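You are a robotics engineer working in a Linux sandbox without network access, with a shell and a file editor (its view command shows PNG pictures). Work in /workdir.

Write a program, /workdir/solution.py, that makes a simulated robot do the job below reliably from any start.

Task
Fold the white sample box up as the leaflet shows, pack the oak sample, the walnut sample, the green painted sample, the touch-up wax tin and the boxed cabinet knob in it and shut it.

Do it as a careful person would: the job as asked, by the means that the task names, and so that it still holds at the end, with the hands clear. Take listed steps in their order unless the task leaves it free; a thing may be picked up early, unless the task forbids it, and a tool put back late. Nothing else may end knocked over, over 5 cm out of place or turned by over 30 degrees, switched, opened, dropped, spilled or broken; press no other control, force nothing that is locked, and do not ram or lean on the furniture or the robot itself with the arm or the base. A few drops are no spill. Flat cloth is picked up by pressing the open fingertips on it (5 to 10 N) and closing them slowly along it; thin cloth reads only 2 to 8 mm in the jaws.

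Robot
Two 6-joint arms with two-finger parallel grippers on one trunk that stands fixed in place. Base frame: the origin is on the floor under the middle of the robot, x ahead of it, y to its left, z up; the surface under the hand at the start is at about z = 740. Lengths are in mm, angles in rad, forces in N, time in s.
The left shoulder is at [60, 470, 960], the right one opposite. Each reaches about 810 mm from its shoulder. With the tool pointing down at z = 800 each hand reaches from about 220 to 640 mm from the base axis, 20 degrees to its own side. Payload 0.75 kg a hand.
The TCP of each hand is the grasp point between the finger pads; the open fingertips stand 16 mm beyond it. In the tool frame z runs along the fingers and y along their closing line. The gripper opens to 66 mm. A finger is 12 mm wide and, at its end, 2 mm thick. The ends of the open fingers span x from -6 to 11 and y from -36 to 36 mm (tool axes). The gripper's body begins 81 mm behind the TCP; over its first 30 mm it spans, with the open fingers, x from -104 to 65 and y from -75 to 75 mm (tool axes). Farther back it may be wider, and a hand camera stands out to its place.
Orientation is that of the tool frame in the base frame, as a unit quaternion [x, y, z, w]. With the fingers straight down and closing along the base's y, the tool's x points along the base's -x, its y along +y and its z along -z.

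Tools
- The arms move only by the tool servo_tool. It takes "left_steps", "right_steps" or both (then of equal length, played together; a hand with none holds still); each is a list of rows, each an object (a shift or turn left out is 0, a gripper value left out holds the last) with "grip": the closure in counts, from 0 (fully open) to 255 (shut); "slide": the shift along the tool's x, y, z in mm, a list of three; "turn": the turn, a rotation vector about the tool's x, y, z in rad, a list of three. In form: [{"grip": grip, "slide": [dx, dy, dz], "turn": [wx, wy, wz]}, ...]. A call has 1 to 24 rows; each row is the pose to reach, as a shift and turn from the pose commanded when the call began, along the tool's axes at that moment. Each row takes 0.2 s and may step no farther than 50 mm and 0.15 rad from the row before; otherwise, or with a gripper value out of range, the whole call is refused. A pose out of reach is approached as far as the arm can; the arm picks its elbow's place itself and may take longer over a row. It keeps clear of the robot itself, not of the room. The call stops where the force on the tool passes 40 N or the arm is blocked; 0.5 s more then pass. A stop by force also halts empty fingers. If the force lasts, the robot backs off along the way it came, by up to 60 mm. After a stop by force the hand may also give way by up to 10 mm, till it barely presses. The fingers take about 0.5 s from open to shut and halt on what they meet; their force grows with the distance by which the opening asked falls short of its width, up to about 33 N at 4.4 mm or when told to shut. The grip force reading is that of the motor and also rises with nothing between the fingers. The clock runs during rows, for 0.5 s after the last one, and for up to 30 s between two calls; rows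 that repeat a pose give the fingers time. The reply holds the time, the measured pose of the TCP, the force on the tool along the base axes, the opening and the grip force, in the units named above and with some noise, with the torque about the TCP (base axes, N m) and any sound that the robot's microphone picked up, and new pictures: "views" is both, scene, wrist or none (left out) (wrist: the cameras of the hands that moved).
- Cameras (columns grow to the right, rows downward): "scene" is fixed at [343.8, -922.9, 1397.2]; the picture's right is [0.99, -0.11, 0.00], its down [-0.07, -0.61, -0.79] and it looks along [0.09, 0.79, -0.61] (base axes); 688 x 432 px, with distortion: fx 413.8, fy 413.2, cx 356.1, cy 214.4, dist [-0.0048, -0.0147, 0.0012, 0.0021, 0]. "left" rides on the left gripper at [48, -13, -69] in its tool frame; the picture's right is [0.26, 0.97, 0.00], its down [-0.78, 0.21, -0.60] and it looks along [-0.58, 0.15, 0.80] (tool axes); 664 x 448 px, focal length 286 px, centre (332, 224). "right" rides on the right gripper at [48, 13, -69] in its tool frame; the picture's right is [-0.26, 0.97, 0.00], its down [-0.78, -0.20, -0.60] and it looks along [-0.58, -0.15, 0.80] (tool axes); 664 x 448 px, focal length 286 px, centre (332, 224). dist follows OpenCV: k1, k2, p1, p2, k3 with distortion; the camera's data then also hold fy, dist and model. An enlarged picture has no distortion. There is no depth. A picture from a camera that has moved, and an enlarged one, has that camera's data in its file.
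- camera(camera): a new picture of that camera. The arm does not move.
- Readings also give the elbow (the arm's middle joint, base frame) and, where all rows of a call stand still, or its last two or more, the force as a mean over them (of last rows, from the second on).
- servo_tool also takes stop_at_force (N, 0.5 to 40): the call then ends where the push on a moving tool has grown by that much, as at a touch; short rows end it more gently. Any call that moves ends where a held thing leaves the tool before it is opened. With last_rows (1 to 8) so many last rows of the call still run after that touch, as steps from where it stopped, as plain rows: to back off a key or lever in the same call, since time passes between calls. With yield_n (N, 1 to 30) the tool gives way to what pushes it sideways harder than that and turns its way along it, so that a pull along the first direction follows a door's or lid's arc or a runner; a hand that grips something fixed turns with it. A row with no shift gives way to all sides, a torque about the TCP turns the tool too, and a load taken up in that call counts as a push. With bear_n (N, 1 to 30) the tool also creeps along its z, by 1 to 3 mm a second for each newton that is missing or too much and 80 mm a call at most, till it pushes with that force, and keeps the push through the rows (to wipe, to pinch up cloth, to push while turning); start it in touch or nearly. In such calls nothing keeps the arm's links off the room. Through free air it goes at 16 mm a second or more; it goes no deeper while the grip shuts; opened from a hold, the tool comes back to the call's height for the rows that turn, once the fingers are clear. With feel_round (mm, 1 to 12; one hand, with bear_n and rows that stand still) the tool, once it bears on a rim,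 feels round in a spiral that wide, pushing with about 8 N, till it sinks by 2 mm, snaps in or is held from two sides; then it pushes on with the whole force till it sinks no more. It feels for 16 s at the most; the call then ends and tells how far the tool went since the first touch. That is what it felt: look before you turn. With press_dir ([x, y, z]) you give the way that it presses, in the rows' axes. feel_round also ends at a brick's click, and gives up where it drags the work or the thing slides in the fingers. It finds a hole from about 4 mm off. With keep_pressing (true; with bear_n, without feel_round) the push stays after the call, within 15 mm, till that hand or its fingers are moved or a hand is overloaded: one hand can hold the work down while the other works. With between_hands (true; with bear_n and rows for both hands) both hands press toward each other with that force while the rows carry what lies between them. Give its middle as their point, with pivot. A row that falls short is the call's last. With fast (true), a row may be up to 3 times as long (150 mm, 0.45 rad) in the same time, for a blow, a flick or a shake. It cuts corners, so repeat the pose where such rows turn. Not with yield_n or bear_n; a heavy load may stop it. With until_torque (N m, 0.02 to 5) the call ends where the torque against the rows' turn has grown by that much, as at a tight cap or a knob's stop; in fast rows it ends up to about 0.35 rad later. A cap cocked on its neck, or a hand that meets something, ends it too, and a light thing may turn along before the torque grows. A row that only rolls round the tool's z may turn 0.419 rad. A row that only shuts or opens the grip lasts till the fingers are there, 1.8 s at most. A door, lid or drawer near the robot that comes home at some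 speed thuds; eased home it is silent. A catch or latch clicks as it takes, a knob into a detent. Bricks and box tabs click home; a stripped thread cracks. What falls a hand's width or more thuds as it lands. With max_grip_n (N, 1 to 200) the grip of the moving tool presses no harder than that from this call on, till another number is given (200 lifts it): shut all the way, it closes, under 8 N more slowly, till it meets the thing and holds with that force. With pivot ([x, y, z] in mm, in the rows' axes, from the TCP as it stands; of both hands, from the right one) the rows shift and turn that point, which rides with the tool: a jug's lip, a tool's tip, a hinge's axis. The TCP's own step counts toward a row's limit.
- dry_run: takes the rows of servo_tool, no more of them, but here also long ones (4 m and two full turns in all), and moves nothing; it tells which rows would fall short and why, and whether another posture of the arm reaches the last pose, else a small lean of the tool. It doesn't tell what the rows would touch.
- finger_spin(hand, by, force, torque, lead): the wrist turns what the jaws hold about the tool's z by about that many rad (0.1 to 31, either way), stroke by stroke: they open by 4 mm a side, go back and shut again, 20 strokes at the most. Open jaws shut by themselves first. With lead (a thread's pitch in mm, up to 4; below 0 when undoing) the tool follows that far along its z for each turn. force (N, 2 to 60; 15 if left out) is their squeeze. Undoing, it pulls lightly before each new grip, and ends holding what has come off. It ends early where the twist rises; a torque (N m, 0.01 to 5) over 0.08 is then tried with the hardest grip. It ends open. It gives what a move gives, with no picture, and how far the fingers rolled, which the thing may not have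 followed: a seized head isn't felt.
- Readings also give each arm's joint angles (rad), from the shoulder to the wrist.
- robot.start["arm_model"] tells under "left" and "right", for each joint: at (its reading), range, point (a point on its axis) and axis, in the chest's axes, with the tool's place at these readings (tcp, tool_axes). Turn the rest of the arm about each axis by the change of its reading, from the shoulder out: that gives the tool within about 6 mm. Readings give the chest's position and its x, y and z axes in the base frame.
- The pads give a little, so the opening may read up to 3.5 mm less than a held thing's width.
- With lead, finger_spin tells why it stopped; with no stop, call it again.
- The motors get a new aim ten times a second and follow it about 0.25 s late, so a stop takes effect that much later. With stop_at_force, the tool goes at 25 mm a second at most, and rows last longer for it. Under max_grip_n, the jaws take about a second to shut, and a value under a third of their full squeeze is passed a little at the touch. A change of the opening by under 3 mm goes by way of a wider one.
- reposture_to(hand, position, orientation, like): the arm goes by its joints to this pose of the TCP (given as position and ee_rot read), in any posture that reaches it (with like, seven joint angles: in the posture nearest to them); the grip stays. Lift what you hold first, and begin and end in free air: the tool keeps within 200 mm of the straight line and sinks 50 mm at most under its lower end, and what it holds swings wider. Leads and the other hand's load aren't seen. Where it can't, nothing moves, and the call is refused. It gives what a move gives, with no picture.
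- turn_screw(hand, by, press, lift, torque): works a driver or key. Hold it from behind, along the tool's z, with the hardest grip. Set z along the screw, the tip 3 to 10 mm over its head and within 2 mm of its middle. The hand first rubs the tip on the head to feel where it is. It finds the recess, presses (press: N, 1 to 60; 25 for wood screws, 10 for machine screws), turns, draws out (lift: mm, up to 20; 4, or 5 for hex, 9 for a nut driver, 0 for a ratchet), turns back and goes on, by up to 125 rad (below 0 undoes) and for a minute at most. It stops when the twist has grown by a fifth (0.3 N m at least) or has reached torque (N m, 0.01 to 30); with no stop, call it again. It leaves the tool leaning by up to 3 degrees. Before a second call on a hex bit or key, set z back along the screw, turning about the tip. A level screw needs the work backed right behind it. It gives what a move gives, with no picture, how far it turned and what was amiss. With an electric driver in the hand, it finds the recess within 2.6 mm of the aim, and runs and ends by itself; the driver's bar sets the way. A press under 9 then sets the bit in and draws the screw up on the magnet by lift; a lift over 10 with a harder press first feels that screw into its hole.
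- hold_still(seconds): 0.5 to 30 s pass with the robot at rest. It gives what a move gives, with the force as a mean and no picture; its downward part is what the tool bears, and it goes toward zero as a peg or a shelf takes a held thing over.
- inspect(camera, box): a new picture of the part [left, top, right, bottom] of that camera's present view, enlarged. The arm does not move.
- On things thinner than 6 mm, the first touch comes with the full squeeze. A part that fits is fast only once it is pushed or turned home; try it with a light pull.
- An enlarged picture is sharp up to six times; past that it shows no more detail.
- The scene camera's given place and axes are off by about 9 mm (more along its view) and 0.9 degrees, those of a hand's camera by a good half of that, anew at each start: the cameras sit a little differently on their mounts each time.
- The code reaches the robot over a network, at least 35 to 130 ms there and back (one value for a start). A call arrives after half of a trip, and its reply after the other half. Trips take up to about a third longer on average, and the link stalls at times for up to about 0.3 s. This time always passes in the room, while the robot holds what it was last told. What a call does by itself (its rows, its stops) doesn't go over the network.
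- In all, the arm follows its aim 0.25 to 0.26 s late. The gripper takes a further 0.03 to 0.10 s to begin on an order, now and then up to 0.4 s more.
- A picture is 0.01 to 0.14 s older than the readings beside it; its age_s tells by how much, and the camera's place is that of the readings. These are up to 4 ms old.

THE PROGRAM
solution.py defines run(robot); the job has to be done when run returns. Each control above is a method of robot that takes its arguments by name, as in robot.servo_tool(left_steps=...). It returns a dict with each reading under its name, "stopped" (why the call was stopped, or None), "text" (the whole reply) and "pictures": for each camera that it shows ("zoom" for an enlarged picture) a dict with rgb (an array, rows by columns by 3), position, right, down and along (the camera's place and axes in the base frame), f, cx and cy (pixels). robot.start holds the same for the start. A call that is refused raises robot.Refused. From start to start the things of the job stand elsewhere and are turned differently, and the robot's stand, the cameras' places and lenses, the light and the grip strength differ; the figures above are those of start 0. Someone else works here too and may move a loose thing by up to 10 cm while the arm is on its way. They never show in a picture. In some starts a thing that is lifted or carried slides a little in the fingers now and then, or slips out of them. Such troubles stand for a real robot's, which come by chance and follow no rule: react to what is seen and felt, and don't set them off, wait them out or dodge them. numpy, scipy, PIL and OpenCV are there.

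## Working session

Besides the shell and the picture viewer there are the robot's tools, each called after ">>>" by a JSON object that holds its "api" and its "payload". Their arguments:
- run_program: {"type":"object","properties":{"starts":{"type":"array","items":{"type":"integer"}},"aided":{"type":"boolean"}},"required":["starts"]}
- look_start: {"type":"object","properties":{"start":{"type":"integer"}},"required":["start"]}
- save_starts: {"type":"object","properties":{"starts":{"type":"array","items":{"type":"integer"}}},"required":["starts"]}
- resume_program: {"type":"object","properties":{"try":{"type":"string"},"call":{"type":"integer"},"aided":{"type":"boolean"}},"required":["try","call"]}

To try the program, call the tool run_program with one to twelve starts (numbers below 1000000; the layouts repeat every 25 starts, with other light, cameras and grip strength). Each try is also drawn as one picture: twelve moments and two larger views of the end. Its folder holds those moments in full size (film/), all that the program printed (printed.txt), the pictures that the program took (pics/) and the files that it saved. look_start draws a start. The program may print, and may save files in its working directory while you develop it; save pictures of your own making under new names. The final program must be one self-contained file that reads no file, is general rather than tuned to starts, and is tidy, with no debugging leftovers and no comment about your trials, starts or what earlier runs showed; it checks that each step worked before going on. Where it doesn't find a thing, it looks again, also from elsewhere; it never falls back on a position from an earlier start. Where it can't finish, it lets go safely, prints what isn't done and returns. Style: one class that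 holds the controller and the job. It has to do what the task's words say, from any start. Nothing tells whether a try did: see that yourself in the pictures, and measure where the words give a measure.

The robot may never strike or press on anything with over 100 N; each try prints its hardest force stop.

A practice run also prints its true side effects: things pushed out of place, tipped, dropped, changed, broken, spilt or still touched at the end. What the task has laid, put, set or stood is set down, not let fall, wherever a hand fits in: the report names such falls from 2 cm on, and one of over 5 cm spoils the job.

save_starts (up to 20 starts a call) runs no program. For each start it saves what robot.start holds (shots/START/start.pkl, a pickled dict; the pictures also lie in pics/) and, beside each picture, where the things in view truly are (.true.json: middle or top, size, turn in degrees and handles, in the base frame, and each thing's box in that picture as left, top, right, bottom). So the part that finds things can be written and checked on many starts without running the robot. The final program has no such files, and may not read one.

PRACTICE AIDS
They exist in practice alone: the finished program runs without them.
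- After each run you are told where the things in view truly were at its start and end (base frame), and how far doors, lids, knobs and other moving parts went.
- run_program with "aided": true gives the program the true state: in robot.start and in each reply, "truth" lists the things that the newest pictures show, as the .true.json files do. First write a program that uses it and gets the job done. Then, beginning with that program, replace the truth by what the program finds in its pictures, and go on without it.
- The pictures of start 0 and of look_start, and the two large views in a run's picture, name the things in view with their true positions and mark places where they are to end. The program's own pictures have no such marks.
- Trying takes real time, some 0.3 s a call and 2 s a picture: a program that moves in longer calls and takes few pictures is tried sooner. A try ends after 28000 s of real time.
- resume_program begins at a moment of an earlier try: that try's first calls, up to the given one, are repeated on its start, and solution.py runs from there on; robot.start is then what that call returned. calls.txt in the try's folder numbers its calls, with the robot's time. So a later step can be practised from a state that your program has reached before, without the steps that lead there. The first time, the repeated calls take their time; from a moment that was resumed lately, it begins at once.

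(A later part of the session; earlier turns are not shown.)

>>> {"api": "run_program", "payload": {"starts": [69,70,71,73,74,79,85,86,97,105]}}

```text
start 69: the program ran to its end; ended at 1037 s after 481 calls; force stops 0; side effects: none; picture: runs/102_start69/film.png
truly, at the start (base frame, mm): white sample box middle [372.0, -93.0, 741.0], turned 24.0 degrees; oak sample middle [414.0, -434.0, 749.0], turned 149.0 degrees; white sample box inside top [372.0, -91.0, 743.0], turned 24.0 degrees; walnut sample middle [519.0, -367.0, 749.0], turned -76.0 degrees; green painted sample middle [582.0, -471.0, 749.0], turned 131.0 degrees; touch-up wax tin middle [545.0, 367.0, 750.0], turned 177.0 degrees; boxed cabinet knob middle [398.0, 333.0, 752.0], turned 128.0 degrees; white sample box inner wall middle [445.0, -258.0, 741.0], turned to -0.0 degrees (shut 90.0, open 0.0); white sample box wall top middle [433.0, -230.0, 741.0], turned to -0.0 degrees (shut 90.0, open 0.0); white sample box front wall middle [420.0, -202.0, 741.0], turned to -0.0 degrees (shut 90.0, open 0.0); white sample box back wall middle [324.0, 16.0, 741.0], turned to -0.0 degrees (shut 90.0, open 0.0); white sample box left front ear middle [293.0, -256.0, 741.0], turned to -0.0 degrees (shut 90.0, open 0.0); white sample box lid middle [278.0, 121.0, 741.0], turned to -0.0 degrees (shut 90.0, open 0.0); white sample box right back ear middle [452.0, 71.0, 741.0], turned to 0.0 degrees (shut 90.0, open 0.0); white sample box right lid wing middle [395.0, 176.0, 741.0], turned to 0.0 degrees (shut 90.0, open 0.0); white sample box right side middle [500.0, -37.0, 741.0], turned to 0.0 degrees (shut 90.0, open 0.0)
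truly, at the end (base frame, mm): white sample box middle [393.0, -34.0, 741.0], turned -1.0 degrees; white sample box wall top middle [392.0, -123.0, 797.0], turned to 83.1 degrees (shut 90.0, open 0.0); white sample box left front ear middle [310.0, -122.0, 769.0], turned to 89.6 degrees (shut 90.0, open 0.0); white sample box front wall middle [392.0, -126.0, 769.0], turned to 89.5 degrees (shut 90.0, open 0.0); white sample box inner wall middle [392.0, -119.0, 770.0], turned to 96.1 degrees (shut 90.0, open 0.0); white sample box lid flap middle [392.0, -115.0, 769.0], turned to 86.2 degrees (shut 90.0, open 0.0); white sample box left back ear middle [311.0, 55.0, 769.0], turned to 90.0 degrees (shut 90.0, open 0.0); white sample box back wall middle [394.0, 58.0, 769.0], turned to 87.9 degrees (shut 90.0, open 0.0); white sample box lid middle [393.0, -27.0, 794.0], turned to 93.7 degrees (shut 90.0, open 0.0); white sample box left side middle [281.0, -33.0, 769.0], turned to 89.5 degrees (shut 90.0, open 0.0); white sample box left lid wing middle [288.0, -29.0, 773.0], turned to 96.1 degrees (shut 90.0, open 0.0)
truly, parts that move: white sample box inner wall turns from 90 (shut) to 0 (open) degrees: -0 at the start, -0 to 109.7 on the way, 96.1 at the end; white sample box wall top turns from 90 (shut) to 0 (open) degrees: -0 at the start, -0 to 98.3 on the way, 83.1 at the end; white sample box front wall turns from 90 (shut) to 0 (open) degrees: -0 at the start, -0.2 to 90.5 on the way, 89.5 at the end; white sample box back wall turns from 90 (shut) to 0 (open) degrees: -0 at the start, -0.1 to 87.9 on the way, 87.9 at the end; white sample box left front ear turns from 90 (shut) to 0 (open) degrees: -0 at the start, -63.8 to 166.2 on the way, 89.6 at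 the end; white sample box lid turns from 90 (shut) to 0 (open) degrees: -0 at the start, -1 to 93.7 on the way, 93.7 at the end; white sample box right back ear turns from 90 (shut) to 0 (open) degrees: 0 at the start, -77.8 to 167.2 on the way, 89.7 at the end; white sample box right lid wing turns from 90 (shut) to 0 (open) degrees: 0 at the start, 0 to 172 on the way, 100.7 at the end
The box is folded up, packed and shut.

start 70: the program ran to its end; ended at 948 s after 446 calls; force stops 0; side effects: none; picture: runs/102_start70/film.png
truly, at the start (base frame, mm): white sample box middle [390.0, 54.0, 741.0], turned 36.0 degrees; oak sample middle [335.0, -238.0, 749.0], turned -93.0 degrees; white sample box inside top [389.0, 55.0, 743.0], turned 36.0 degrees; walnut sample middle [516.0, -293.0, 749.0], turned -53.0 degrees; green painted sample middle [656.0, -285.0, 749.0], turned 135.0 degrees; touch-up wax tin middle [418.0, 521.0, 750.0], turned 81.0 degrees; boxed cabinet knob middle [513.0, 312.0, 752.0], turned 8.0 degrees; white sample box back wall middle [320.0, 150.0, 741.0], turned to -0.0 degrees (shut 90.0, open 0.0); white sample box left front ear middle [346.0, -123.0, 741.0], turned to -0.0 degrees (shut 90.0, open 0.0); white sample box left side middle [277.0, -28.0, 741.0], turned to 0.0 degrees (shut 90.0, open 0.0); white sample box lid middle [253.0, 243.0, 741.0], turned to -0.0 degrees (shut 90.0, open 0.0); white sample box left back ear middle [208.0, 68.0, 741.0], turned to 0.0 degrees (shut 90.0, open 0.0); white sample box right back ear middle [434.0, 230.0, 741.0], turned to 0.0 degrees (shut 90.0, open 0.0); white sample box front wall middle [460.0, -43.0, 741.0], turned to -0.0 degrees (shut 90.0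, open 0.0); white sample box wall top middle [478.0, -68.0, 741.0], turned to -0.0 degrees (shut 90.0, open 0.0); white sample box inner wall middle [496.0, -93.0, 741.0], turned to -0.0 degrees (shut 90.0, open 0.0)
truly, at the end (base frame, mm): white sample box middle [385.0, -44.0, 741.0], turned -1.0 degrees; white sample box wall top middle [383.0, -132.0, 797.0], turned to 82.0 degrees (shut 90.0, open 0.0); white sample box left front ear middle [300.0, -130.0, 769.0], turned to 89.6 degrees (shut 90.0, open 0.0); white sample box front wall middle [383.0, -135.0, 769.0], turned to 89.5 degrees (shut 90.0, open 0.0); white sample box inner wall middle [383.0, -128.0, 770.0], turned to 97.2 degrees (shut 90.0, open 0.0); white sample box lid middle [385.0, -37.0, 794.0], turned to 93.6 degrees (shut 90.0, open 0.0); white sample box left back ear middle [304.0, 47.0, 769.0], turned to 89.7 degrees (shut 90.0, open 0.0); white sample box back wall middle [387.0, 49.0, 769.0], turned to 88.0 degrees (shut 90.0, open 0.0); white sample box left side middle [273.0, -41.0, 769.0], turned to 89.5 degrees (shut 90.0, open 0.0); white sample box left lid wing middle [280.0, -37.0, 772.0], turned to 95.6 degrees (shut 90.0, open 0.0); white sample box right side middle [496.0, -46.0, 769.0], turned to 89.5 degrees (shut 90.0, open 0.0)
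truly, parts that move: white sample box back wall turns from 90 (shut) to 0 (open) degrees: -0 at the start, -0.1 to 88.5 on the way, 88 at the end; white sample box left front ear turns from 90 (shut) to 0 (open) degrees: -0 at the start, -47.6 to 163.8 on the way, 89.6 at the end; white sample box left side turns from 90 (shut) to 0 (open) degrees: 0 at the start, 0 to 151.8 on the way, 89.5 at the end; white sample box lid turns from 90 (shut) to 0 (open) degrees: -0 at the start, -1.2 to 93.6 on the way, 93.6 at the end; white sample box left back ear turns from 90 (shut) to 0 (open) degrees: 0 at the start, -47.5 to 167.1 on the way, 89.7 at the end; white sample box right back ear turns from 90 (shut) to 0 (open) degrees: 0 at the start, -57 to 161 on the way, 90.3 at the end; white sample box front wall turns from 90 (shut) to 0 (open) degrees: -0 at the start, -0.2 to 90.6 on the way, 89.5 at the end; white sample box wall top turns from 90 (shut) to 0 (open) degrees: -0 at the start, -0 to 97.8 on the way, 82 at the end
The box is folded up, packed and shut.

start 71: the program ran to its end; ended at 938 s after 431 calls; force stops 0; side effects: none; picture: runs/102_start71/film.png
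truly, at the start (base frame, mm): white sample box middle [458.0, -92.0, 741.0], turned 28.0 degrees; oak sample middle [606.0, -457.0, 749.0], turned -77.0 degrees; white sample box inside top [457.0, -90.0, 743.0], turned 28.0 degrees; walnut sample middle [660.0, -325.0, 749.0], turned -151.0 degrees; green painted sample middle [468.0, -381.0, 749.0], turned -173.0 degrees; touch-up wax tin middle [483.0, 303.0, 750.0], turned -64.0 degrees; boxed cabinet knob middle [637.0, 374.0, 752.0], turned -137.0 degrees; white sample box left front ear middle [390.0, -261.0, 741.0], turned to -0.0 degrees (shut 90.0, open 0.0); white sample box front wall middle [514.0, -197.0, 741.0], turned to -0.0 degrees (shut 90.0, open 0.0); white sample box wall top middle [528.0, -225.0, 741.0], turned to -0.0 degrees (shut 90.0, open 0.0); white sample box inner wall middle [543.0, -251.0, 741.0], turned to -0.0 degrees (shut 90.0, open 0.0); white sample box left side middle [335.0, -157.0, 741.0], turned to 0.0 degrees (shut 90.0, open 0.0); white sample box left lid wing middle [234.0, 57.0, 741.0], turned to 0.0 degrees (shut 90.0, open 0.0); white sample box lid middle [349.0, 114.0, 741.0], turned to -0.0 degrees (shut 90.0, open 0.0); white sample box left back ear middle [280.0, -53.0, 741.0], turned to 0.0 degrees (shut 90.0, open 0.0); white sample box lid flap middle [298.0, 211.0, 741.0], turned to 0.0 degrees (shut 90.0, open 0.0)
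truly, at the end (base frame, mm): white sample box middle [387.0, -34.0, 741.0], turned -2.0 degrees; white sample box wall top middle [384.0, -122.0, 797.0], turned to 82.6 degrees (shut 90.0, open 0.0); white sample box left front ear middle [302.0, -120.0, 769.0], turned to 89.6 degrees (shut 90.0, open 0.0); white sample box front wall middle [384.0, -126.0, 769.0], turned to 89.5 degrees (shut 90.0, open 0.0); white sample box inner wall middle [384.0, -119.0, 770.0], turned to 96.6 degrees (shut 90.0, open 0.0); white sample box left back ear middle [307.0, 57.0, 769.0], turned to 89.7 degrees (shut 90.0, open 0.0); white sample box back wall middle [389.0, 59.0, 769.0], turned to 87.9 degrees (shut 90.0, open 0.0); white sample box lid middle [387.0, -27.0, 793.0], turned to 94.3 degrees (shut 90.0, open 0.0); white sample box left side middle [275.0, -31.0, 769.0], turned to 89.6 degrees (shut 90.0, open 0.0); white sample box left lid wing middle [283.0, -27.0, 772.0], turned to 97.4 degrees (shut 90.0, open 0.0); white sample box right side middle [498.0, -37.0, 769.0], turned to 90.0 degrees (shut 90.0, open 0.0)
truly, parts that move: white sample box left front ear turns from 90 (shut) to 0 (open) degrees: -0 at the start, -67.4 to 165.3 on the way, 89.6 at the end; white sample box front wall turns from 90 (shut) to 0 (open) degrees: -0 at the start, -0.2 to 90.5 on the way, 89.5 at the end; white sample box wall top turns from 90 (shut) to 0 (open) degrees: -0 at the start, -0.3 to 98.1 on the way, 82.6 at the end; white sample box inner wall turns from 90 (shut) to 0 (open) degrees: -0 at the start, -0 to 109.7 on the way, 96.6 at the end; white sample box left side turns from 90 (shut) to 0 (open) degrees: 0 at the start, 0 to 157.7 on the way, 89.6 at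 the end; white sample box left lid wing turns from 90 (shut) to 0 (open) degrees: 0 at the start, 0 to 167.5 on the way, 97.4 at the end; white sample box lid turns from 90 (shut) to 0 (open) degrees: -0 at the start, -0.9 to 94.3 on the way, 94.3 at the end; white sample box left back ear turns from 90 (shut) to 0 (open) degrees: 0 at the start, -67.3 to 166.4 on the way, 89.7 at the end
The box is folded up, packed and shut.

start 73: the program ran to its end; ended at 1612 s after 903 calls; force stops 0; side effects: touch-up wax tin was let fall 4 cm into its place; picture: runs/102_start73/film.png
truly, at the start (base frame, mm): white sample box middle [402.0, -67.0, 741.0], turned -15.0 degrees; oak sample middle [451.0, -355.0, 749.0], turned -28.0 degrees; white sample box inside top [402.0, -65.0, 743.0], turned -15.0 degrees; walnut sample middle [632.0, -285.0, 749.0], turned 12.0 degrees; green painted sample middle [722.0, -419.0, 749.0], turned 42.0 degrees; touch-up wax tin middle [500.0, 347.0, 750.0], turned -82.0 degrees; boxed cabinet knob middle [564.0, 459.0, 752.0], turned 111.0 degrees; white sample box left back ear middle [298.0, 82.0, 741.0], turned to 0.0 degrees (shut 90.0, open 0.0); white sample box left lid wing middle [338.0, 195.0, 741.0], turned to 0.0 degrees (shut 90.0, open 0.0); white sample box back wall middle [432.0, 48.0, 741.0], turned to -0.0 degrees (shut 90.0, open 0.0); white sample box lid middle [462.0, 158.0, 741.0], turned to 0.0 degrees (shut 90.0, open 0.0); white sample box left side middle [267.0, -31.0, 741.0], turned to 0.0 degrees (shut 90.0, open 0.0); white sample box lid flap middle [490.0, 264.0, 741.0], turned to 0.0 degrees (shut 90.0, open 0.0); white sample box right lid wing middle [587.0,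 129.0, 741.0], turned to 0.0 degrees (shut 90.0, open 0.0); white sample box right back ear middle [566.0, 11.0, 741.0], turned to 0.0 degrees (shut 90.0, open 0.0); white sample box left front ear middle [237.0, -145.0, 741.0], turned to -0.0 degrees (shut 90.0, open 0.0)
truly, at the end (base frame, mm): white sample box middle [395.0, -38.0, 741.0], turned 0.0 degrees; oak sample middle [453.0, -63.0, 752.0], turned -90.0 degrees; white sample box inside top [395.0, -36.0, 743.0], turned 0.0 degrees; walnut sample middle [632.0, -285.0, 749.0], turned 12.0 degrees; green painted sample middle [722.0, -419.0, 749.0], turned 42.0 degrees; touch-up wax tin middle [506.0, 464.0, 750.0], turned -37.0 degrees; boxed cabinet knob middle [422.0, 8.0, 755.0], turned 180.0 degrees; white sample box lid flap middle [394.0, 292.0, 762.0], turned to 61.6 degrees (shut 90.0, open 0.0); white sample box left lid wing middle [290.0, 198.0, 763.0], turned to 95.7 degrees (shut 90.0, open 0.0); white sample box wall top middle [396.0, -127.0, 797.0], turned to 81.0 degrees (shut 90.0, open 0.0); white sample box lid middle [395.0, 195.0, 741.0], turned to -0.0 degrees (shut 90.0, open 0.0); white sample box front wall middle [396.0, -130.0, 769.0], turned to 89.6 degrees (shut 90.0, open 0.0); white sample box inner wall middle [396.0, -123.0, 771.0], turned to 98.2 degrees (shut 90.0, open 0.0); white sample box right lid wing middle [497.0, 199.0, 763.0], turned to 101.1 degrees (shut 90.0, open 0.0); white sample box left back ear middle [313.0, 47.0, 769.0], turned to 94.5 degrees (shut 90.0, open 0.0); white sample box back wall middle [395.0, 81.0, 741.0], turned to 0.0 degrees (shut 90.0, open 0.0)
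truly, parts that move: white sample box left back ear turns from 90 (shut) to 0 (open) degrees: 0 at the start, -71.3 to 166.8 on the way, 94.5 at the end; white sample box left lid wing turns from 90 (shut) to 0 (open) degrees: 0 at the start, 0 to 163.8 on the way, 95.7 at the end; white sample box back wall turns from 90 (shut) to 0 (open) degrees: -0 at the start, -0.1 to 0.4 on the way, 0 at the end; white sample box lid turns from 90 (shut) to 0 (open) degrees: 0 at the start, -0.3 to 0.1 on the way, -0 at the end; white sample box left side turns from 90 (shut) to 0 (open) degrees: 0 at the start, 0 to 158.9 on the way, 90 at the end; white sample box lid flap turns from 90 (shut) to 0 (open) degrees: 0 at the start, 0 to 108.9 on the way, 61.6 at the end; white sample box right lid wing turns from 90 (shut) to 0 (open) degrees: 0 at the start, 0 to 172 on the way, 101.1 at the end; white sample box right back ear turns from 90 (shut) to 0 (open) degrees: 0 at the start, -52.1 to 160.3 on the way, 91.1 at the end
Stopped: packing the things did not work: packing the touch-up wax tin did not work: the touch-up wax tin is not in sight. Not done: packing the things, shutting the lid.

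start 74: the program ran to its end; ended at 917 s after 418 calls; force stops 0; side effects: none; picture: runs/102_start74/film.png
truly, at the start (base frame, mm): white sample box middle [453.0, -90.0, 741.0], turned 27.0 degrees; oak sample middle [392.0, -369.0, 749.0], turned -129.0 degrees; white sample box inside top [452.0, -88.0, 743.0], turned 27.0 degrees; walnut sample middle [645.0, -480.0, 749.0], turned -14.0 degrees; green painted sample middle [575.0, -354.0, 749.0], turned -151.0 degrees; touch-up wax tin middle [599.0, 440.0, 750.0], turned 144.0 degrees; boxed cabinet knob middle [458.0, 335.0, 752.0], turned 14.0 degrees; white sample box left side middle [329.0, -153.0, 741.0], turned to 0.0 degrees (shut 90.0, open 0.0); white sample box left lid wing middle [231.0, 63.0, 741.0], turned to 0.0 degrees (shut 90.0, open 0.0); white sample box left back ear middle [276.0, -48.0, 741.0], turned to 0.0 degrees (shut 90.0, open 0.0); white sample box lid middle [347.0, 118.0, 741.0], turned to -0.0 degrees (shut 90.0, open 0.0); white sample box back wall middle [399.0, 17.0, 741.0], turned to -0.0 degrees (shut 90.0, open 0.0); white sample box left front ear middle [383.0, -258.0, 741.0], turned to -0.0 degrees (shut 90.0, open 0.0); white sample box lid flap middle [298.0, 216.0, 741.0], turned to 0.0 degrees (shut 90.0, open 0.0); white sample box front wall middle [507.0, -196.0, 741.0], turned to -0.0 degrees (shut 90.0, open 0.0); white sample box right lid wing middle [461.0, 180.0, 741.0], turned to 0.0 degrees (shut 90.0, open 0.0)
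truly, at the end (base frame, mm): white sample box middle [377.0, -42.0, 741.0], turned 0.0 degrees; white sample box wall top middle [377.0, -130.0, 797.0], turned to 82.5 degrees (shut 90.0, open 0.0); white sample box left front ear middle [294.0, -130.0, 769.0], turned to 89.6 degrees (shut 90.0, open 0.0); white sample box front wall middle [377.0, -134.0, 769.0], turned to 89.5 degrees (shut 90.0, open 0.0); white sample box inner wall middle [377.0, -127.0, 770.0], turned to 96.7 degrees (shut 90.0, open 0.0); white sample box lid flap middle [377.0, -122.0, 768.0], turned to 85.9 degrees (shut 90.0, open 0.0); white sample box lid middle [377.0, -35.0, 794.0], turned to 93.9 degrees (shut 90.0, open 0.0); white sample box back wall middle [376.0, 51.0, 769.0], turned to 87.8 degrees (shut 90.0, open 0.0); white sample box left back ear middle [294.0, 46.0, 769.0], turned to 89.7 degrees (shut 90.0, open 0.0); white sample box left side middle [265.0, -42.0, 769.0], turned to 89.5 degrees (shut 90.0, open 0.0); white sample box left lid wing middle [271.0, -38.0, 772.0], turned to 93.0 degrees (shut 90.0, open 0.0); white sample box right side middle [488.0, -42.0, 769.0], turned to 89.8 degrees (shut 90.0, open 0.0)
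truly, parts that move: white sample box left side turns from 90 (shut) to 0 (open) degrees: 0 at the start, 0 to 157.3 on the way, 89.5 at the end; white sample box left lid wing turns from 90 (shut) to 0 (open) degrees: 0 at the start, 0 to 160 on the way, 93 at the end; white sample box left back ear turns from 90 (shut) to 0 (open) degrees: 0 at the start, -66 to 166.4 on the way, 89.7 at the end; white sample box lid turns from 90 (shut) to 0 (open) degrees: -0 at the start, -1 to 93.9 on the way, 93.9 at the end; white sample box back wall turns from 90 (shut) to 0 (open) degrees: -0 at the start, -0.1 to 87.8 on the way, 87.8 at the end; white sample box left front ear turns from 90 (shut) to 0 (open) degrees: -0 at the start, -66.1 to 165.2 on the way, 89.6 at the end; white sample box lid flap turns from 90 (shut) to 0 (open) degrees: 0 at the start, 0 to 107.1 on the way, 85.9 at the end; white sample box front wall turns from 90 (shut) to 0 (open) degrees: -0 at the start, -0.2 to 90.5 on the way, 89.5 at the end
The box is folded up, packed and shut.

start 79: the program ran to its end; ended at 901 s after 405 calls; force stops 0; side effects: none; picture: runs/102_start79/film.png
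truly, at the start (base frame, mm): white sample box middle [438.0, 62.0, 741.0], turned -25.0 degrees; white sample box inside top [439.0, 64.0, 743.0], turned -25.0 degrees; walnut sample middle [664.0, -222.0, 749.0], turned 164.0 degrees; green painted sample middle [664.0, -306.0, 749.0], turned 155.0 degrees; touch-up wax tin middle [366.0, 465.0, 750.0], turned 21.0 degrees; boxed cabinet knob middle [630.0, 502.0, 752.0], turned -67.0 degrees; white sample box left side middle [312.0, 121.0, 741.0], turned to 0.0 degrees (shut 90.0, open 0.0); white sample box left back ear middle [361.0, 227.0, 741.0], turned to 0.0 degrees (shut 90.0, open 0.0); white sample box left front ear middle [262.0, 14.0, 741.0], turned to -0.0 degrees (shut 90.0, open 0.0); white sample box back wall middle [488.0, 171.0, 741.0], turned to -0.0 degrees (shut 90.0, open 0.0); white sample box front wall middle [388.0, -46.0, 741.0], turned to -0.0 degrees (shut 90.0, open 0.0); white sample box wall top middle [375.0, -74.0, 741.0], turned to -0.0 degrees (shut 90.0, open 0.0); white sample box left lid wing middle [421.0, 331.0, 741.0], turned to 0.0 degrees (shut 90.0, open 0.0); white sample box inner wall middle [362.0, -101.0, 741.0], turned to -0.0 degrees (shut 90.0, open 0.0); white sample box lid middle [536.0, 274.0, 741.0], turned to 0.0 degrees (shut 90.0, open 0.0); white sample box right side middle [564.0, 4.0, 741.0], turned to 0.0 degrees (shut 90.0, open 0.0)
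truly, at the end (base frame, mm): white sample box middle [392.0, -44.0, 741.0], turned 0.0 degrees; white sample box wall top middle [392.0, -132.0, 797.0], turned to 82.7 degrees (shut 90.0, open 0.0); white sample box left front ear middle [310.0, -133.0, 769.0], turned to 89.6 degrees (shut 90.0, open 0.0); white sample box front wall middle [392.0, -136.0, 769.0], turned to 89.5 degrees (shut 90.0, open 0.0); white sample box inner wall middle [392.0, -129.0, 770.0], turned to 96.5 degrees (shut 90.0, open 0.0); white sample box lid flap middle [392.0, -124.0, 771.0], turned to 86.8 degrees (shut 90.0, open 0.0); white sample box lid middle [392.0, -37.0, 795.0], turned to 93.0 degrees (shut 90.0, open 0.0); white sample box left lid wing middle [287.0, -41.0, 774.0], turned to 96.3 degrees (shut 90.0, open 0.0); white sample box left side middle [280.0, -45.0, 769.0], turned to 89.4 degrees (shut 90.0, open 0.0); white sample box left back ear middle [309.0, 44.0, 769.0], turned to 89.8 degrees (shut 90.0, open 0.0); white sample box back wall middle [391.0, 49.0, 769.0], turned to 87.8 degrees (shut 90.0, open 0.0); white sample box right side middle [503.0, -43.0, 769.0], turned to 90.8 degrees (shut 90.0, open 0.0)
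truly, parts that move: white sample box left side turns from 90 (shut) to 0 (open) degrees: 0 at the start, 0 to 158.8 on the way, 89.4 at the end; white sample box left back ear turns from 90 (shut) to 0 (open) degrees: 0 at the start, -71 to 167.2 on the way, 89.8 at the end; white sample box left front ear turns from 90 (shut) to 0 (open) degrees: -0 at the start, -71.1 to 167.1 on the way, 89.6 at the end; white sample box back wall turns from 90 (shut) to 0 (open) degrees: -0 at the start, -0.1 to 87.8 on the way, 87.8 at the end; white sample box front wall turns from 90 (shut) to 0 (open) degrees: -0 at the start, -0.2 to 90.5 on the way, 89.5 at the end; white sample box wall top turns from 90 (shut) to 0 (open) degrees: -0 at the start, -0.1 to 98.3 on the way, 82.7 at the end; white sample box left lid wing turns from 90 (shut) to 0 (open) degrees: 0 at the start, 0 to 165.2 on the way, 96.3 at the end; white sample box inner wall turns from 90 (shut) to 0 (open) degrees: -0 at the start, -0 to 110.2 on the way, 96.5 at the end
The box is folded up, packed and shut.

start 85: the program ran to its end; ended at 922 s after 426 calls; force stops 0; side effects: none; picture: runs/102_start85/film.png
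truly, at the start (base frame, mm): white sample box middle [444.0, -9.0, 741.0], turned 5.0 degrees; oak sample middle [312.0, -323.0, 749.0], turned 54.0 degrees; white sample box inside top [444.0, -7.0, 743.0], turned 5.0 degrees; walnut sample middle [694.0, -153.0, 749.0], turned 145.0 degrees; green painted sample middle [490.0, -295.0, 749.0], turned 178.0 degrees; touch-up wax tin middle [386.0, 504.0, 750.0], turned -71.0 degrees; boxed cabinet knob middle [565.0, 423.0, 752.0], turned 4.0 degrees; white sample box left back ear middle [295.0, 96.0, 741.0], turned to 0.0 degrees (shut 90.0, open 0.0); white sample box left lid wing middle [296.0, 216.0, 741.0], turned to 0.0 degrees (shut 90.0, open 0.0); white sample box left front ear middle [315.0, -138.0, 741.0], turned to -0.0 degrees (shut 90.0, open 0.0); white sample box back wall middle [434.0, 110.0, 741.0], turned to -0.0 degrees (shut 90.0, open 0.0); white sample box lid middle [424.0, 224.0, 741.0], turned to 0.0 degrees (shut 90.0, open 0.0); white sample box left side middle [305.0, -21.0, 741.0], turned to 0.0 degrees (shut 90.0, open 0.0); white sample box front wall middle [454.0, -128.0, 741.0], turned to -0.0 degrees (shut 90.0, open 0.0); white sample box wall top middle [457.0, -158.0, 741.0], turned to -0.0 degrees (shut 90.0, open 0.0); white sample box inner wall middle [459.0, -189.0, 741.0], turned to -0.0 degrees (shut 90.0, open 0.0)
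truly, at the end (base frame, mm): white sample box middle [388.0, -37.0, 741.0], turned 0.0 degrees; white sample box wall top middle [387.0, -125.0, 797.0], turned to 81.9 degrees (shut 90.0, open 0.0); white sample box left front ear middle [305.0, -125.0, 769.0], turned to 89.6 degrees (shut 90.0, open 0.0); white sample box front wall middle [387.0, -129.0, 769.0], turned to 89.5 degrees (shut 90.0, open 0.0); white sample box inner wall middle [387.0, -121.0, 770.0], turned to 97.3 degrees (shut 90.0, open 0.0); white sample box lid flap middle [387.0, -117.0, 769.0], turned to 86.3 degrees (shut 90.0, open 0.0); white sample box left back ear middle [306.0, 52.0, 769.0], turned to 89.7 degrees (shut 90.0, open 0.0); white sample box back wall middle [388.0, 56.0, 769.0], turned to 87.8 degrees (shut 90.0, open 0.0); white sample box lid middle [388.0, -30.0, 794.0], turned to 93.5 degrees (shut 90.0, open 0.0); white sample box left lid wing middle [283.0, -32.0, 773.0], turned to 95.3 degrees (shut 90.0, open 0.0); white sample box left side middle [276.0, -36.0, 769.0], turned to 89.5 degrees (shut 90.0, open 0.0); white sample box right side middle [499.0, -37.0, 769.0], turned to 90.4 degrees (shut 90.0, open 0.0)
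truly, parts that move: white sample box left back ear turns from 90 (shut) to 0 (open) degrees: 0 at the start, -66.2 to 167.5 on the way, 89.7 at the end; white sample box left lid wing turns from 90 (shut) to 0 (open) degrees: 0 at the start, 0 to 164.1 on the way, 95.3 at the end; white sample box left front ear turns from 90 (shut) to 0 (open) degrees: -0 at the start, -66.3 to 167.3 on the way, 89.6 at the end; white sample box back wall turns from 90 (shut) to 0 (open) degrees: -0 at the start, -0.1 to 87.8 on the way, 87.8 at the end; white sample box lid turns from 90 (shut) to 0 (open) degrees: 0 at the start, -1.2 to 93.5 on the way, 93.5 at the end; white sample box left side turns from 90 (shut) to 0 (open) degrees: 0 at the start, 0 to 157.3 on the way, 89.5 at the end; white sample box front wall turns from 90 (shut) to 0 (open) degrees: -0 at the start, -0.2 to 90.5 on the way, 89.5 at the end; white sample box wall top turns from 90 (shut) to 0 (open) degrees: -0 at the start, -0.2 to 98.3 on the way, 81.9 at the end
The box is folded up, packed and shut.

start 86: the program ran to its end; ended at 866 s after 398 calls; force stops 0; side effects: none; picture: runs/102_start86/film.png
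truly, at the start (base frame, mm): white sample box middle [436.0, -126.0, 741.0], turned -2.0 degrees; oak sample middle [339.0, -469.0, 749.0], turned 112.0 degrees; white sample box inside top [436.0, -125.0, 743.0], turned -2.0 degrees; walnut sample middle [495.0, -416.0, 749.0], turned 65.0 degrees; green painted sample middle [584.0, -389.0, 749.0], turned 113.0 degrees; touch-up wax tin middle [333.0, 301.0, 750.0], turned 39.0 degrees; boxed cabinet knob middle [550.0, 458.0, 752.0], turned -107.0 degrees; white sample box inner wall middle [431.0, -307.0, 741.0], turned to -0.0 degrees (shut 90.0, open 0.0); white sample box left lid wing middle [315.0, 114.0, 741.0], turned to 0.0 degrees (shut 90.0, open 0.0); white sample box left back ear middle [301.0, -5.0, 741.0], turned to 0.0 degrees (shut 90.0, open 0.0); white sample box wall top middle [432.0, -277.0, 741.0], turned to -0.0 degrees (shut 90.0, open 0.0); white sample box lid middle [443.0, 107.0, 741.0], turned to 0.0 degrees (shut 90.0, open 0.0); white sample box back wall middle [440.0, -7.0, 741.0], turned to -0.0 degrees (shut 90.0, open 0.0); white sample box front wall middle [433.0, -246.0, 741.0], turned to -0.0 degrees (shut 90.0, open 0.0); white sample box right front ear middle [572.0, -248.0, 741.0], turned to -0.0 degrees (shut 90.0, open 0.0); white sample box left side middle [297.0, -122.0, 741.0], turned to 0.0 degrees (shut 90.0, open 0.0)
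truly, at the end (base frame, mm): white sample box middle [378.0, -37.0, 741.0], turned -1.0 degrees; white sample box wall top middle [377.0, -126.0, 797.0], turned to 83.1 degrees (shut 90.0, open 0.0); white sample box left front ear middle [295.0, -125.0, 769.0], turned to 89.6 degrees (shut 90.0, open 0.0); white sample box front wall middle [377.0, -129.0, 769.0], turned to 89.5 degrees (shut 90.0, open 0.0); white sample box inner wall middle [377.0, -122.0, 770.0], turned to 96.1 degrees (shut 90.0, open 0.0); white sample box lid flap middle [377.0, -117.0, 768.0], turned to 86.1 degrees (shut 90.0, open 0.0); white sample box left back ear middle [296.0, 52.0, 769.0], turned to 89.7 degrees (shut 90.0, open 0.0); white sample box back wall middle [379.0, 55.0, 769.0], turned to 87.8 degrees (shut 90.0, open 0.0); white sample box lid middle [378.0, -30.0, 794.0], turned to 93.8 degrees (shut 90.0, open 0.0); white sample box left side middle [266.0, -36.0, 769.0], turned to 89.5 degrees (shut 90.0, open 0.0); white sample box left lid wing middle [273.0, -32.0, 772.0], turned to 94.6 degrees (shut 90.0, open 0.0); white sample box right side middle [490.0, -38.0, 769.0], turned to 89.7 degrees (shut 90.0, open 0.0)
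truly, parts that move: white sample box inner wall turns from 90 (shut) to 0 (open) degrees: -0 at the start, -0 to 110.4 on the way, 96.1 at the end; white sample box left lid wing turns from 90 (shut) to 0 (open) degrees: 0 at the start, 0 to 162.7 on the way, 94.6 at the end; white sample box left back ear turns from 90 (shut) to 0 (open) degrees: 0 at the start, -69 to 167.1 on the way, 89.7 at the end; white sample box wall top turns from 90 (shut) to 0 (open) degrees: -0 at the start, -0.1 to 98.2 on the way, 83.1 at the end; white sample box lid turns from 90 (shut) to 0 (open) degrees: 0 at the start, -1.2 to 93.8 on the way, 93.8 at the end; white sample box back wall turns from 90 (shut) to 0 (open) degrees: -0 at the start, -0.2 to 87.8 on the way, 87.8 at the end; white sample box front wall turns from 90 (shut) to 0 (open) degrees: -0 at the start, -0.2 to 90.5 on the way, 89.5 at the end; white sample box right front ear turns from 90 (shut) to 0 (open) degrees: -0 at the start, -76.8 to 163.9 on the way, 89.6 at the end
The box is folded up, packed and shut.

start 97: the program ran to its end; ended at 939 s after 453 calls; force stops 0; side effects: none; picture: runs/102_start97/film.png
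truly, at the start (base frame, mm): white sample box middle [438.0, -150.0, 741.0], turned 13.0 degrees; oak sample middle [546.0, -420.0, 749.0], turned 97.0 degrees; white sample box inside top [437.0, -148.0, 743.0], turned 13.0 degrees; walnut sample middle [386.0, -491.0, 749.0], turned -17.0 degrees; green painted sample middle [739.0, -219.0, 749.0], turned -169.0 degrees; touch-up wax tin middle [359.0, 355.0, 750.0], turned -143.0 degrees; boxed cabinet knob middle [563.0, 314.0, 752.0], turned 11.0 degrees; white sample box left lid wing middle [261.0, 53.0, 741.0], turned to 0.0 degrees (shut 90.0, open 0.0); white sample box lid middle [387.0, 78.0, 741.0], turned to 0.0 degrees (shut 90.0, open 0.0); white sample box left front ear middle [327.0, -295.0, 741.0], turned to -0.0 degrees (shut 90.0, open 0.0); white sample box left side middle [302.0, -180.0, 741.0], turned to 0.0 degrees (shut 90.0, open 0.0); white sample box left back ear middle [276.0, -65.0, 741.0], turned to 0.0 degrees (shut 90.0, open 0.0); white sample box back wall middle [412.0, -33.0, 741.0], turned to -0.0 degrees (shut 90.0, open 0.0); white sample box front wall middle [463.0, -266.0, 741.0], turned to -0.0 degrees (shut 90.0, open 0.0); white sample box lid flap middle [363.0, 185.0, 741.0], turned to 0.0 degrees (shut 90.0, open 0.0); white sample box wall top middle [470.0, -296.0, 741.0], turned to -0.0 degrees (shut 90.0, open 0.0)
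truly, at the end (base frame, mm): white sample box middle [386.0, -32.0, 741.0], turned -1.0 degrees; white sample box wall top middle [384.0, -120.0, 797.0], turned to 82.4 degrees (shut 90.0, open 0.0); white sample box left front ear middle [301.0, -118.0, 769.0], turned to 89.6 degrees (shut 90.0, open 0.0); white sample box front wall middle [384.0, -123.0, 769.0], turned to 89.5 degrees (shut 90.0, open 0.0); white sample box inner wall middle [384.0, -116.0, 770.0], turned to 96.8 degrees (shut 90.0, open 0.0); white sample box left back ear middle [306.0, 59.0, 769.0], turned to 89.6 degrees (shut 90.0, open 0.0); white sample box back wall middle [388.0, 61.0, 769.0], turned to 87.8 degrees (shut 90.0, open 0.0); white sample box lid middle [386.0, -24.0, 794.0], turned to 93.9 degrees (shut 90.0, open 0.0); white sample box left side middle [274.0, -29.0, 769.0], turned to 89.5 degrees (shut 90.0, open 0.0); white sample box left lid wing middle [281.0, -25.0, 772.0], turned to 95.7 degrees (shut 90.0, open 0.0); white sample box right side middle [497.0, -34.0, 769.0], turned to 91.3 degrees (shut 90.0, open 0.0)
truly, parts that move: white sample box left lid wing turns from 90 (shut) to 0 (open) degrees: 0 at the start, 0 to 164.7 on the way, 95.7 at the end; white sample box lid turns from 90 (shut) to 0 (open) degrees: 0 at the start, -0.9 to 93.9 on the way, 93.9 at the end; white sample box left front ear turns from 90 (shut) to 0 (open) degrees: -0 at the start, -69.5 to 166.8 on the way, 89.6 at the end; white sample box left side turns from 90 (shut) to 0 (open) degrees: 0 at the start, 0 to 158.3 on the way, 89.5 at the end; white sample box left back ear turns from 90 (shut) to 0 (open) degrees: 0 at the start, -69.4 to 171.3 on the way, 89.6 at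 the end; white sample box back wall turns from 90 (shut) to 0 (open) degrees: -0 at the start, -0.1 to 87.8 on the way, 87.8 at the end; white sample box front wall turns from 90 (shut) to 0 (open) degrees: -0 at the start, -0.2 to 90.5 on the way, 89.5 at the end; white sample box lid flap turns from 90 (shut) to 0 (open) degrees: 0 at the start, 0 to 104.9 on the way, 86 at the end
The box is folded up, packed and shut.

start 105: the program ran to its end; ended at 1011 s after 458 calls; force stops 0; side effects: none; picture: runs/102_start105/film.png
truly, at the start (base frame, mm): white sample box middle [453.0, 41.0, 741.0], turned 163.0 degrees; oak sample middle [627.0, -210.0, 749.0], turned 13.0 degrees; white sample box inside top [453.0, 39.0, 743.0], turned 163.0 degrees; walnut sample middle [501.0, -486.0, 749.0], turned -36.0 degrees; green painted sample middle [593.0, -365.0, 749.0], turned -147.0 degrees; touch-up wax tin middle [450.0, 522.0, 750.0], turned -88.0 degrees; boxed cabinet knob middle [530.0, 310.0, 752.0], turned 160.0 degrees; white sample box lid middle [385.0, -182.0, 741.0], turned to 0.0 degrees (shut 90.0, open 0.0); white sample box right side middle [320.0, 82.0, 741.0], turned to 0.0 degrees (shut 90.0, open 0.0); white sample box right front ear middle [355.0, 194.0, 741.0], turned to -0.0 degrees (shut 90.0, open 0.0); white sample box back wall middle [418.0, -73.0, 741.0], turned to -0.0 degrees (shut 90.0, open 0.0); white sample box lid flap middle [352.0, -287.0, 741.0], turned to 0.0 degrees (shut 90.0, open 0.0); white sample box right lid wing middle [261.0, -148.0, 741.0], turned to 0.0 degrees (shut 90.0, open 0.0); white sample box left lid wing middle [507.0, -223.0, 741.0], turned to 0.0 degrees (shut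 90.0, open 0.0); white sample box right back ear middle [286.0, -31.0, 741.0], turned to 0.0 degrees (shut 90.0, open 0.0); white sample box front wall middle [488.0, 155.0, 741.0], turned to -0.0 degrees (shut 90.0, open 0.0)
truly, at the end (base frame, mm): white sample box middle [396.0, 5.0, 741.0], turned 180.0 degrees; white sample box wall top middle [396.0, 94.0, 797.0], turned to 83.1 degrees (shut 90.0, open 0.0); white sample box front wall middle [396.0, 97.0, 769.0], turned to 89.5 degrees (shut 90.0, open 0.0); white sample box inner wall middle [396.0, 90.0, 770.0], turned to 96.1 degrees (shut 90.0, open 0.0); white sample box right back ear middle [314.0, -83.0, 769.0], turned to 89.5 degrees (shut 90.0, open 0.0); white sample box lid flap middle [396.0, 86.0, 768.0], turned to 86.9 degrees (shut 90.0, open 0.0); white sample box back wall middle [396.0, -87.0, 769.0], turned to 88.6 degrees (shut 90.0, open 0.0); white sample box lid middle [396.0, -1.0, 794.0], turned to 93.1 degrees (shut 90.0, open 0.0); white sample box right side middle [284.0, 5.0, 769.0], turned to 89.5 degrees (shut 90.0, open 0.0); white sample box right lid wing middle [292.0, 2.0, 772.0], turned to 96.6 degrees (shut 90.0, open 0.0)
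truly, parts that move: white sample box lid turns from 90 (shut) to 0 (open) degrees: 0 at the start, -1 to 93.1 on the way, 93.1 at the end; white sample box right side turns from 90 (shut) to 0 (open) degrees: 0 at the start, 0 to 159.1 on the way, 89.5 at the end; white sample box right front ear turns from 90 (shut) to 0 (open) degrees: -0 at the start, -72.2 to 166.6 on the way, 89.6 at the end; white sample box back wall turns from 90 (shut) to 0 (open) degrees: -0 at the start, -0.2 to 88.8 on the way, 88.6 at the end; white sample box lid flap turns from 90 (shut) to 0 (open) degrees: 0 at the start, 0 to 109.3 on the way, 86.9 at the end; white sample box right lid wing turns from 90 (shut) to 0 (open) degrees: 0 at the start, 0 to 165.7 on the way, 96.6 at the end; white sample box left lid wing turns from 90 (shut) to 0 (open) degrees: 0 at the start, 0 to 172 on the way, 100.8 at the end; white sample box right back ear turns from 90 (shut) to 0 (open) degrees: 0 at the start, -72.1 to 167 on the way, 89.5 at the end
The box is folded up, packed and shut.
```

```bash
cd /workdir; ls runs | tail -12; ls runs/102_start73; cat runs/102_start73/printed.txt; ls runs/102_start73/pics | tail -30; tail -80 runs/102_start73/calls.txt | cut -c1-200
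```

```text
101_start67
101_start68
102_start105
102_start69
102_start70
102_start71
102_start73
102_start74
102_start79
102_start85
102_start86
102_start97
calls.txt
film
film.png
pics
printed.txt
solution.py
Stopped: packing the things did not work: packing the touch-up wax tin did not work: the touch-up wax tin is not in sight. Not done: packing the things, shutting the lid.
939_right.json
939_right.png
941_right.json
941_right.png
943_right.json
943_right.png
945_left.json
945_left.png
947_right.json
947_right.png
949_left.json
949_left.png
949_right.json
949_right.png
951_left.json
951_left.png
951_right.json
951_right.png
953_left.json
953_left.png
953_right.json
953_right.png
955_left.json
955_left.png
955_right.json
955_right.png
957_left.json
957_left.png
957_right.json
957_right.png
824 1496.7 s servo_tool
825 1498.1 s servo_tool
826 1498.9 s servo_tool
827 1500.5 s servo_tool
828 1501.2 s servo_tool
829 1502.8 s servo_tool
830 1503.6 s servo_tool
831 1505.1 s servo_tool
832 1506.3 s servo_tool
833 1507.7 s servo_tool
834 1508.4 s servo_tool
835 1511.3 s servo_tool
836 1512.0 s servo_tool
837 1514.1 s servo_tool
838 1514.8 s servo_tool
839 1517.5 s servo_tool
840 1518.2 s servo_tool
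841 1521.6 s servo_tool
842 1522.4 s servo_tool
843 1526.3 s servo_tool
844 1527.1 s servo_tool
845 1528.9 s servo_tool
846 1529.6 s servo_tool
847 1531.0 s servo_tool
848 1531.8 s servo_tool
849 1533.3 s servo_tool
850 1534.1 s servo_tool
851 1536.0 s servo_tool
852 1536.8 s servo_tool
853 1538.3 s servo_tool
854 1539.5 s servo_tool
855 1540.9 s servo_tool
856 1541.6 s servo_tool
857 1544.5 s servo_tool
858 1545.3 s servo_tool
859 1547.3 s servo_tool
860 1548.1 s servo_tool
861 1550.7 s servo_tool
862 1551.5 s servo_tool
863 1554.9 s servo_tool
864 1555.6 s servo_tool
865 1559.6 s servo_tool
866 1560.3 s servo_tool
867 1562.1 s servo_tool
868 1562.9 s servo_tool
869 1564.3 s servo_tool
870 1565.0 s servo_tool
871 1566.6 s servo_tool
872 1567.4 s servo_tool
873 1569.0 s servo_tool
874 1569.8 s servo_tool
875 1571.3 s servo_tool
876 1572.5 s servo_tool
877 1573.8 s servo_tool
878 1574.6 s servo_tool
879 1577.5 s servo_tool
880 1578.3 s servo_tool
881 1580.3 s servo_tool
882 1581.0 s servo_tool
883 1583.7 s servo_tool
884 1584.4 s servo_tool
885 1587.9 s servo_tool
886 1588.6 s servo_tool
887 1592.5 s servo_tool
888 1593.3 s servo_tool
889 1595.3 s servo_tool
890 1596.0 s servo_tool
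891 1597.4 s servo_tool
892 1598.2 s servo_tool
893 1599.8 s servo_tool
894 1600.5 s servo_tool
895 1602.1 s servo_tool
896 1602.8 s servo_tool
897 1604.4 s servo_tool
898 1605.5 s servo_tool
899 1606.7 s servo_tool
900 1607.8 s servo_tool
901 1609.0 s servo_tool
902 1610.2 s servo_tool
903 1611.9 s servo_tool
```

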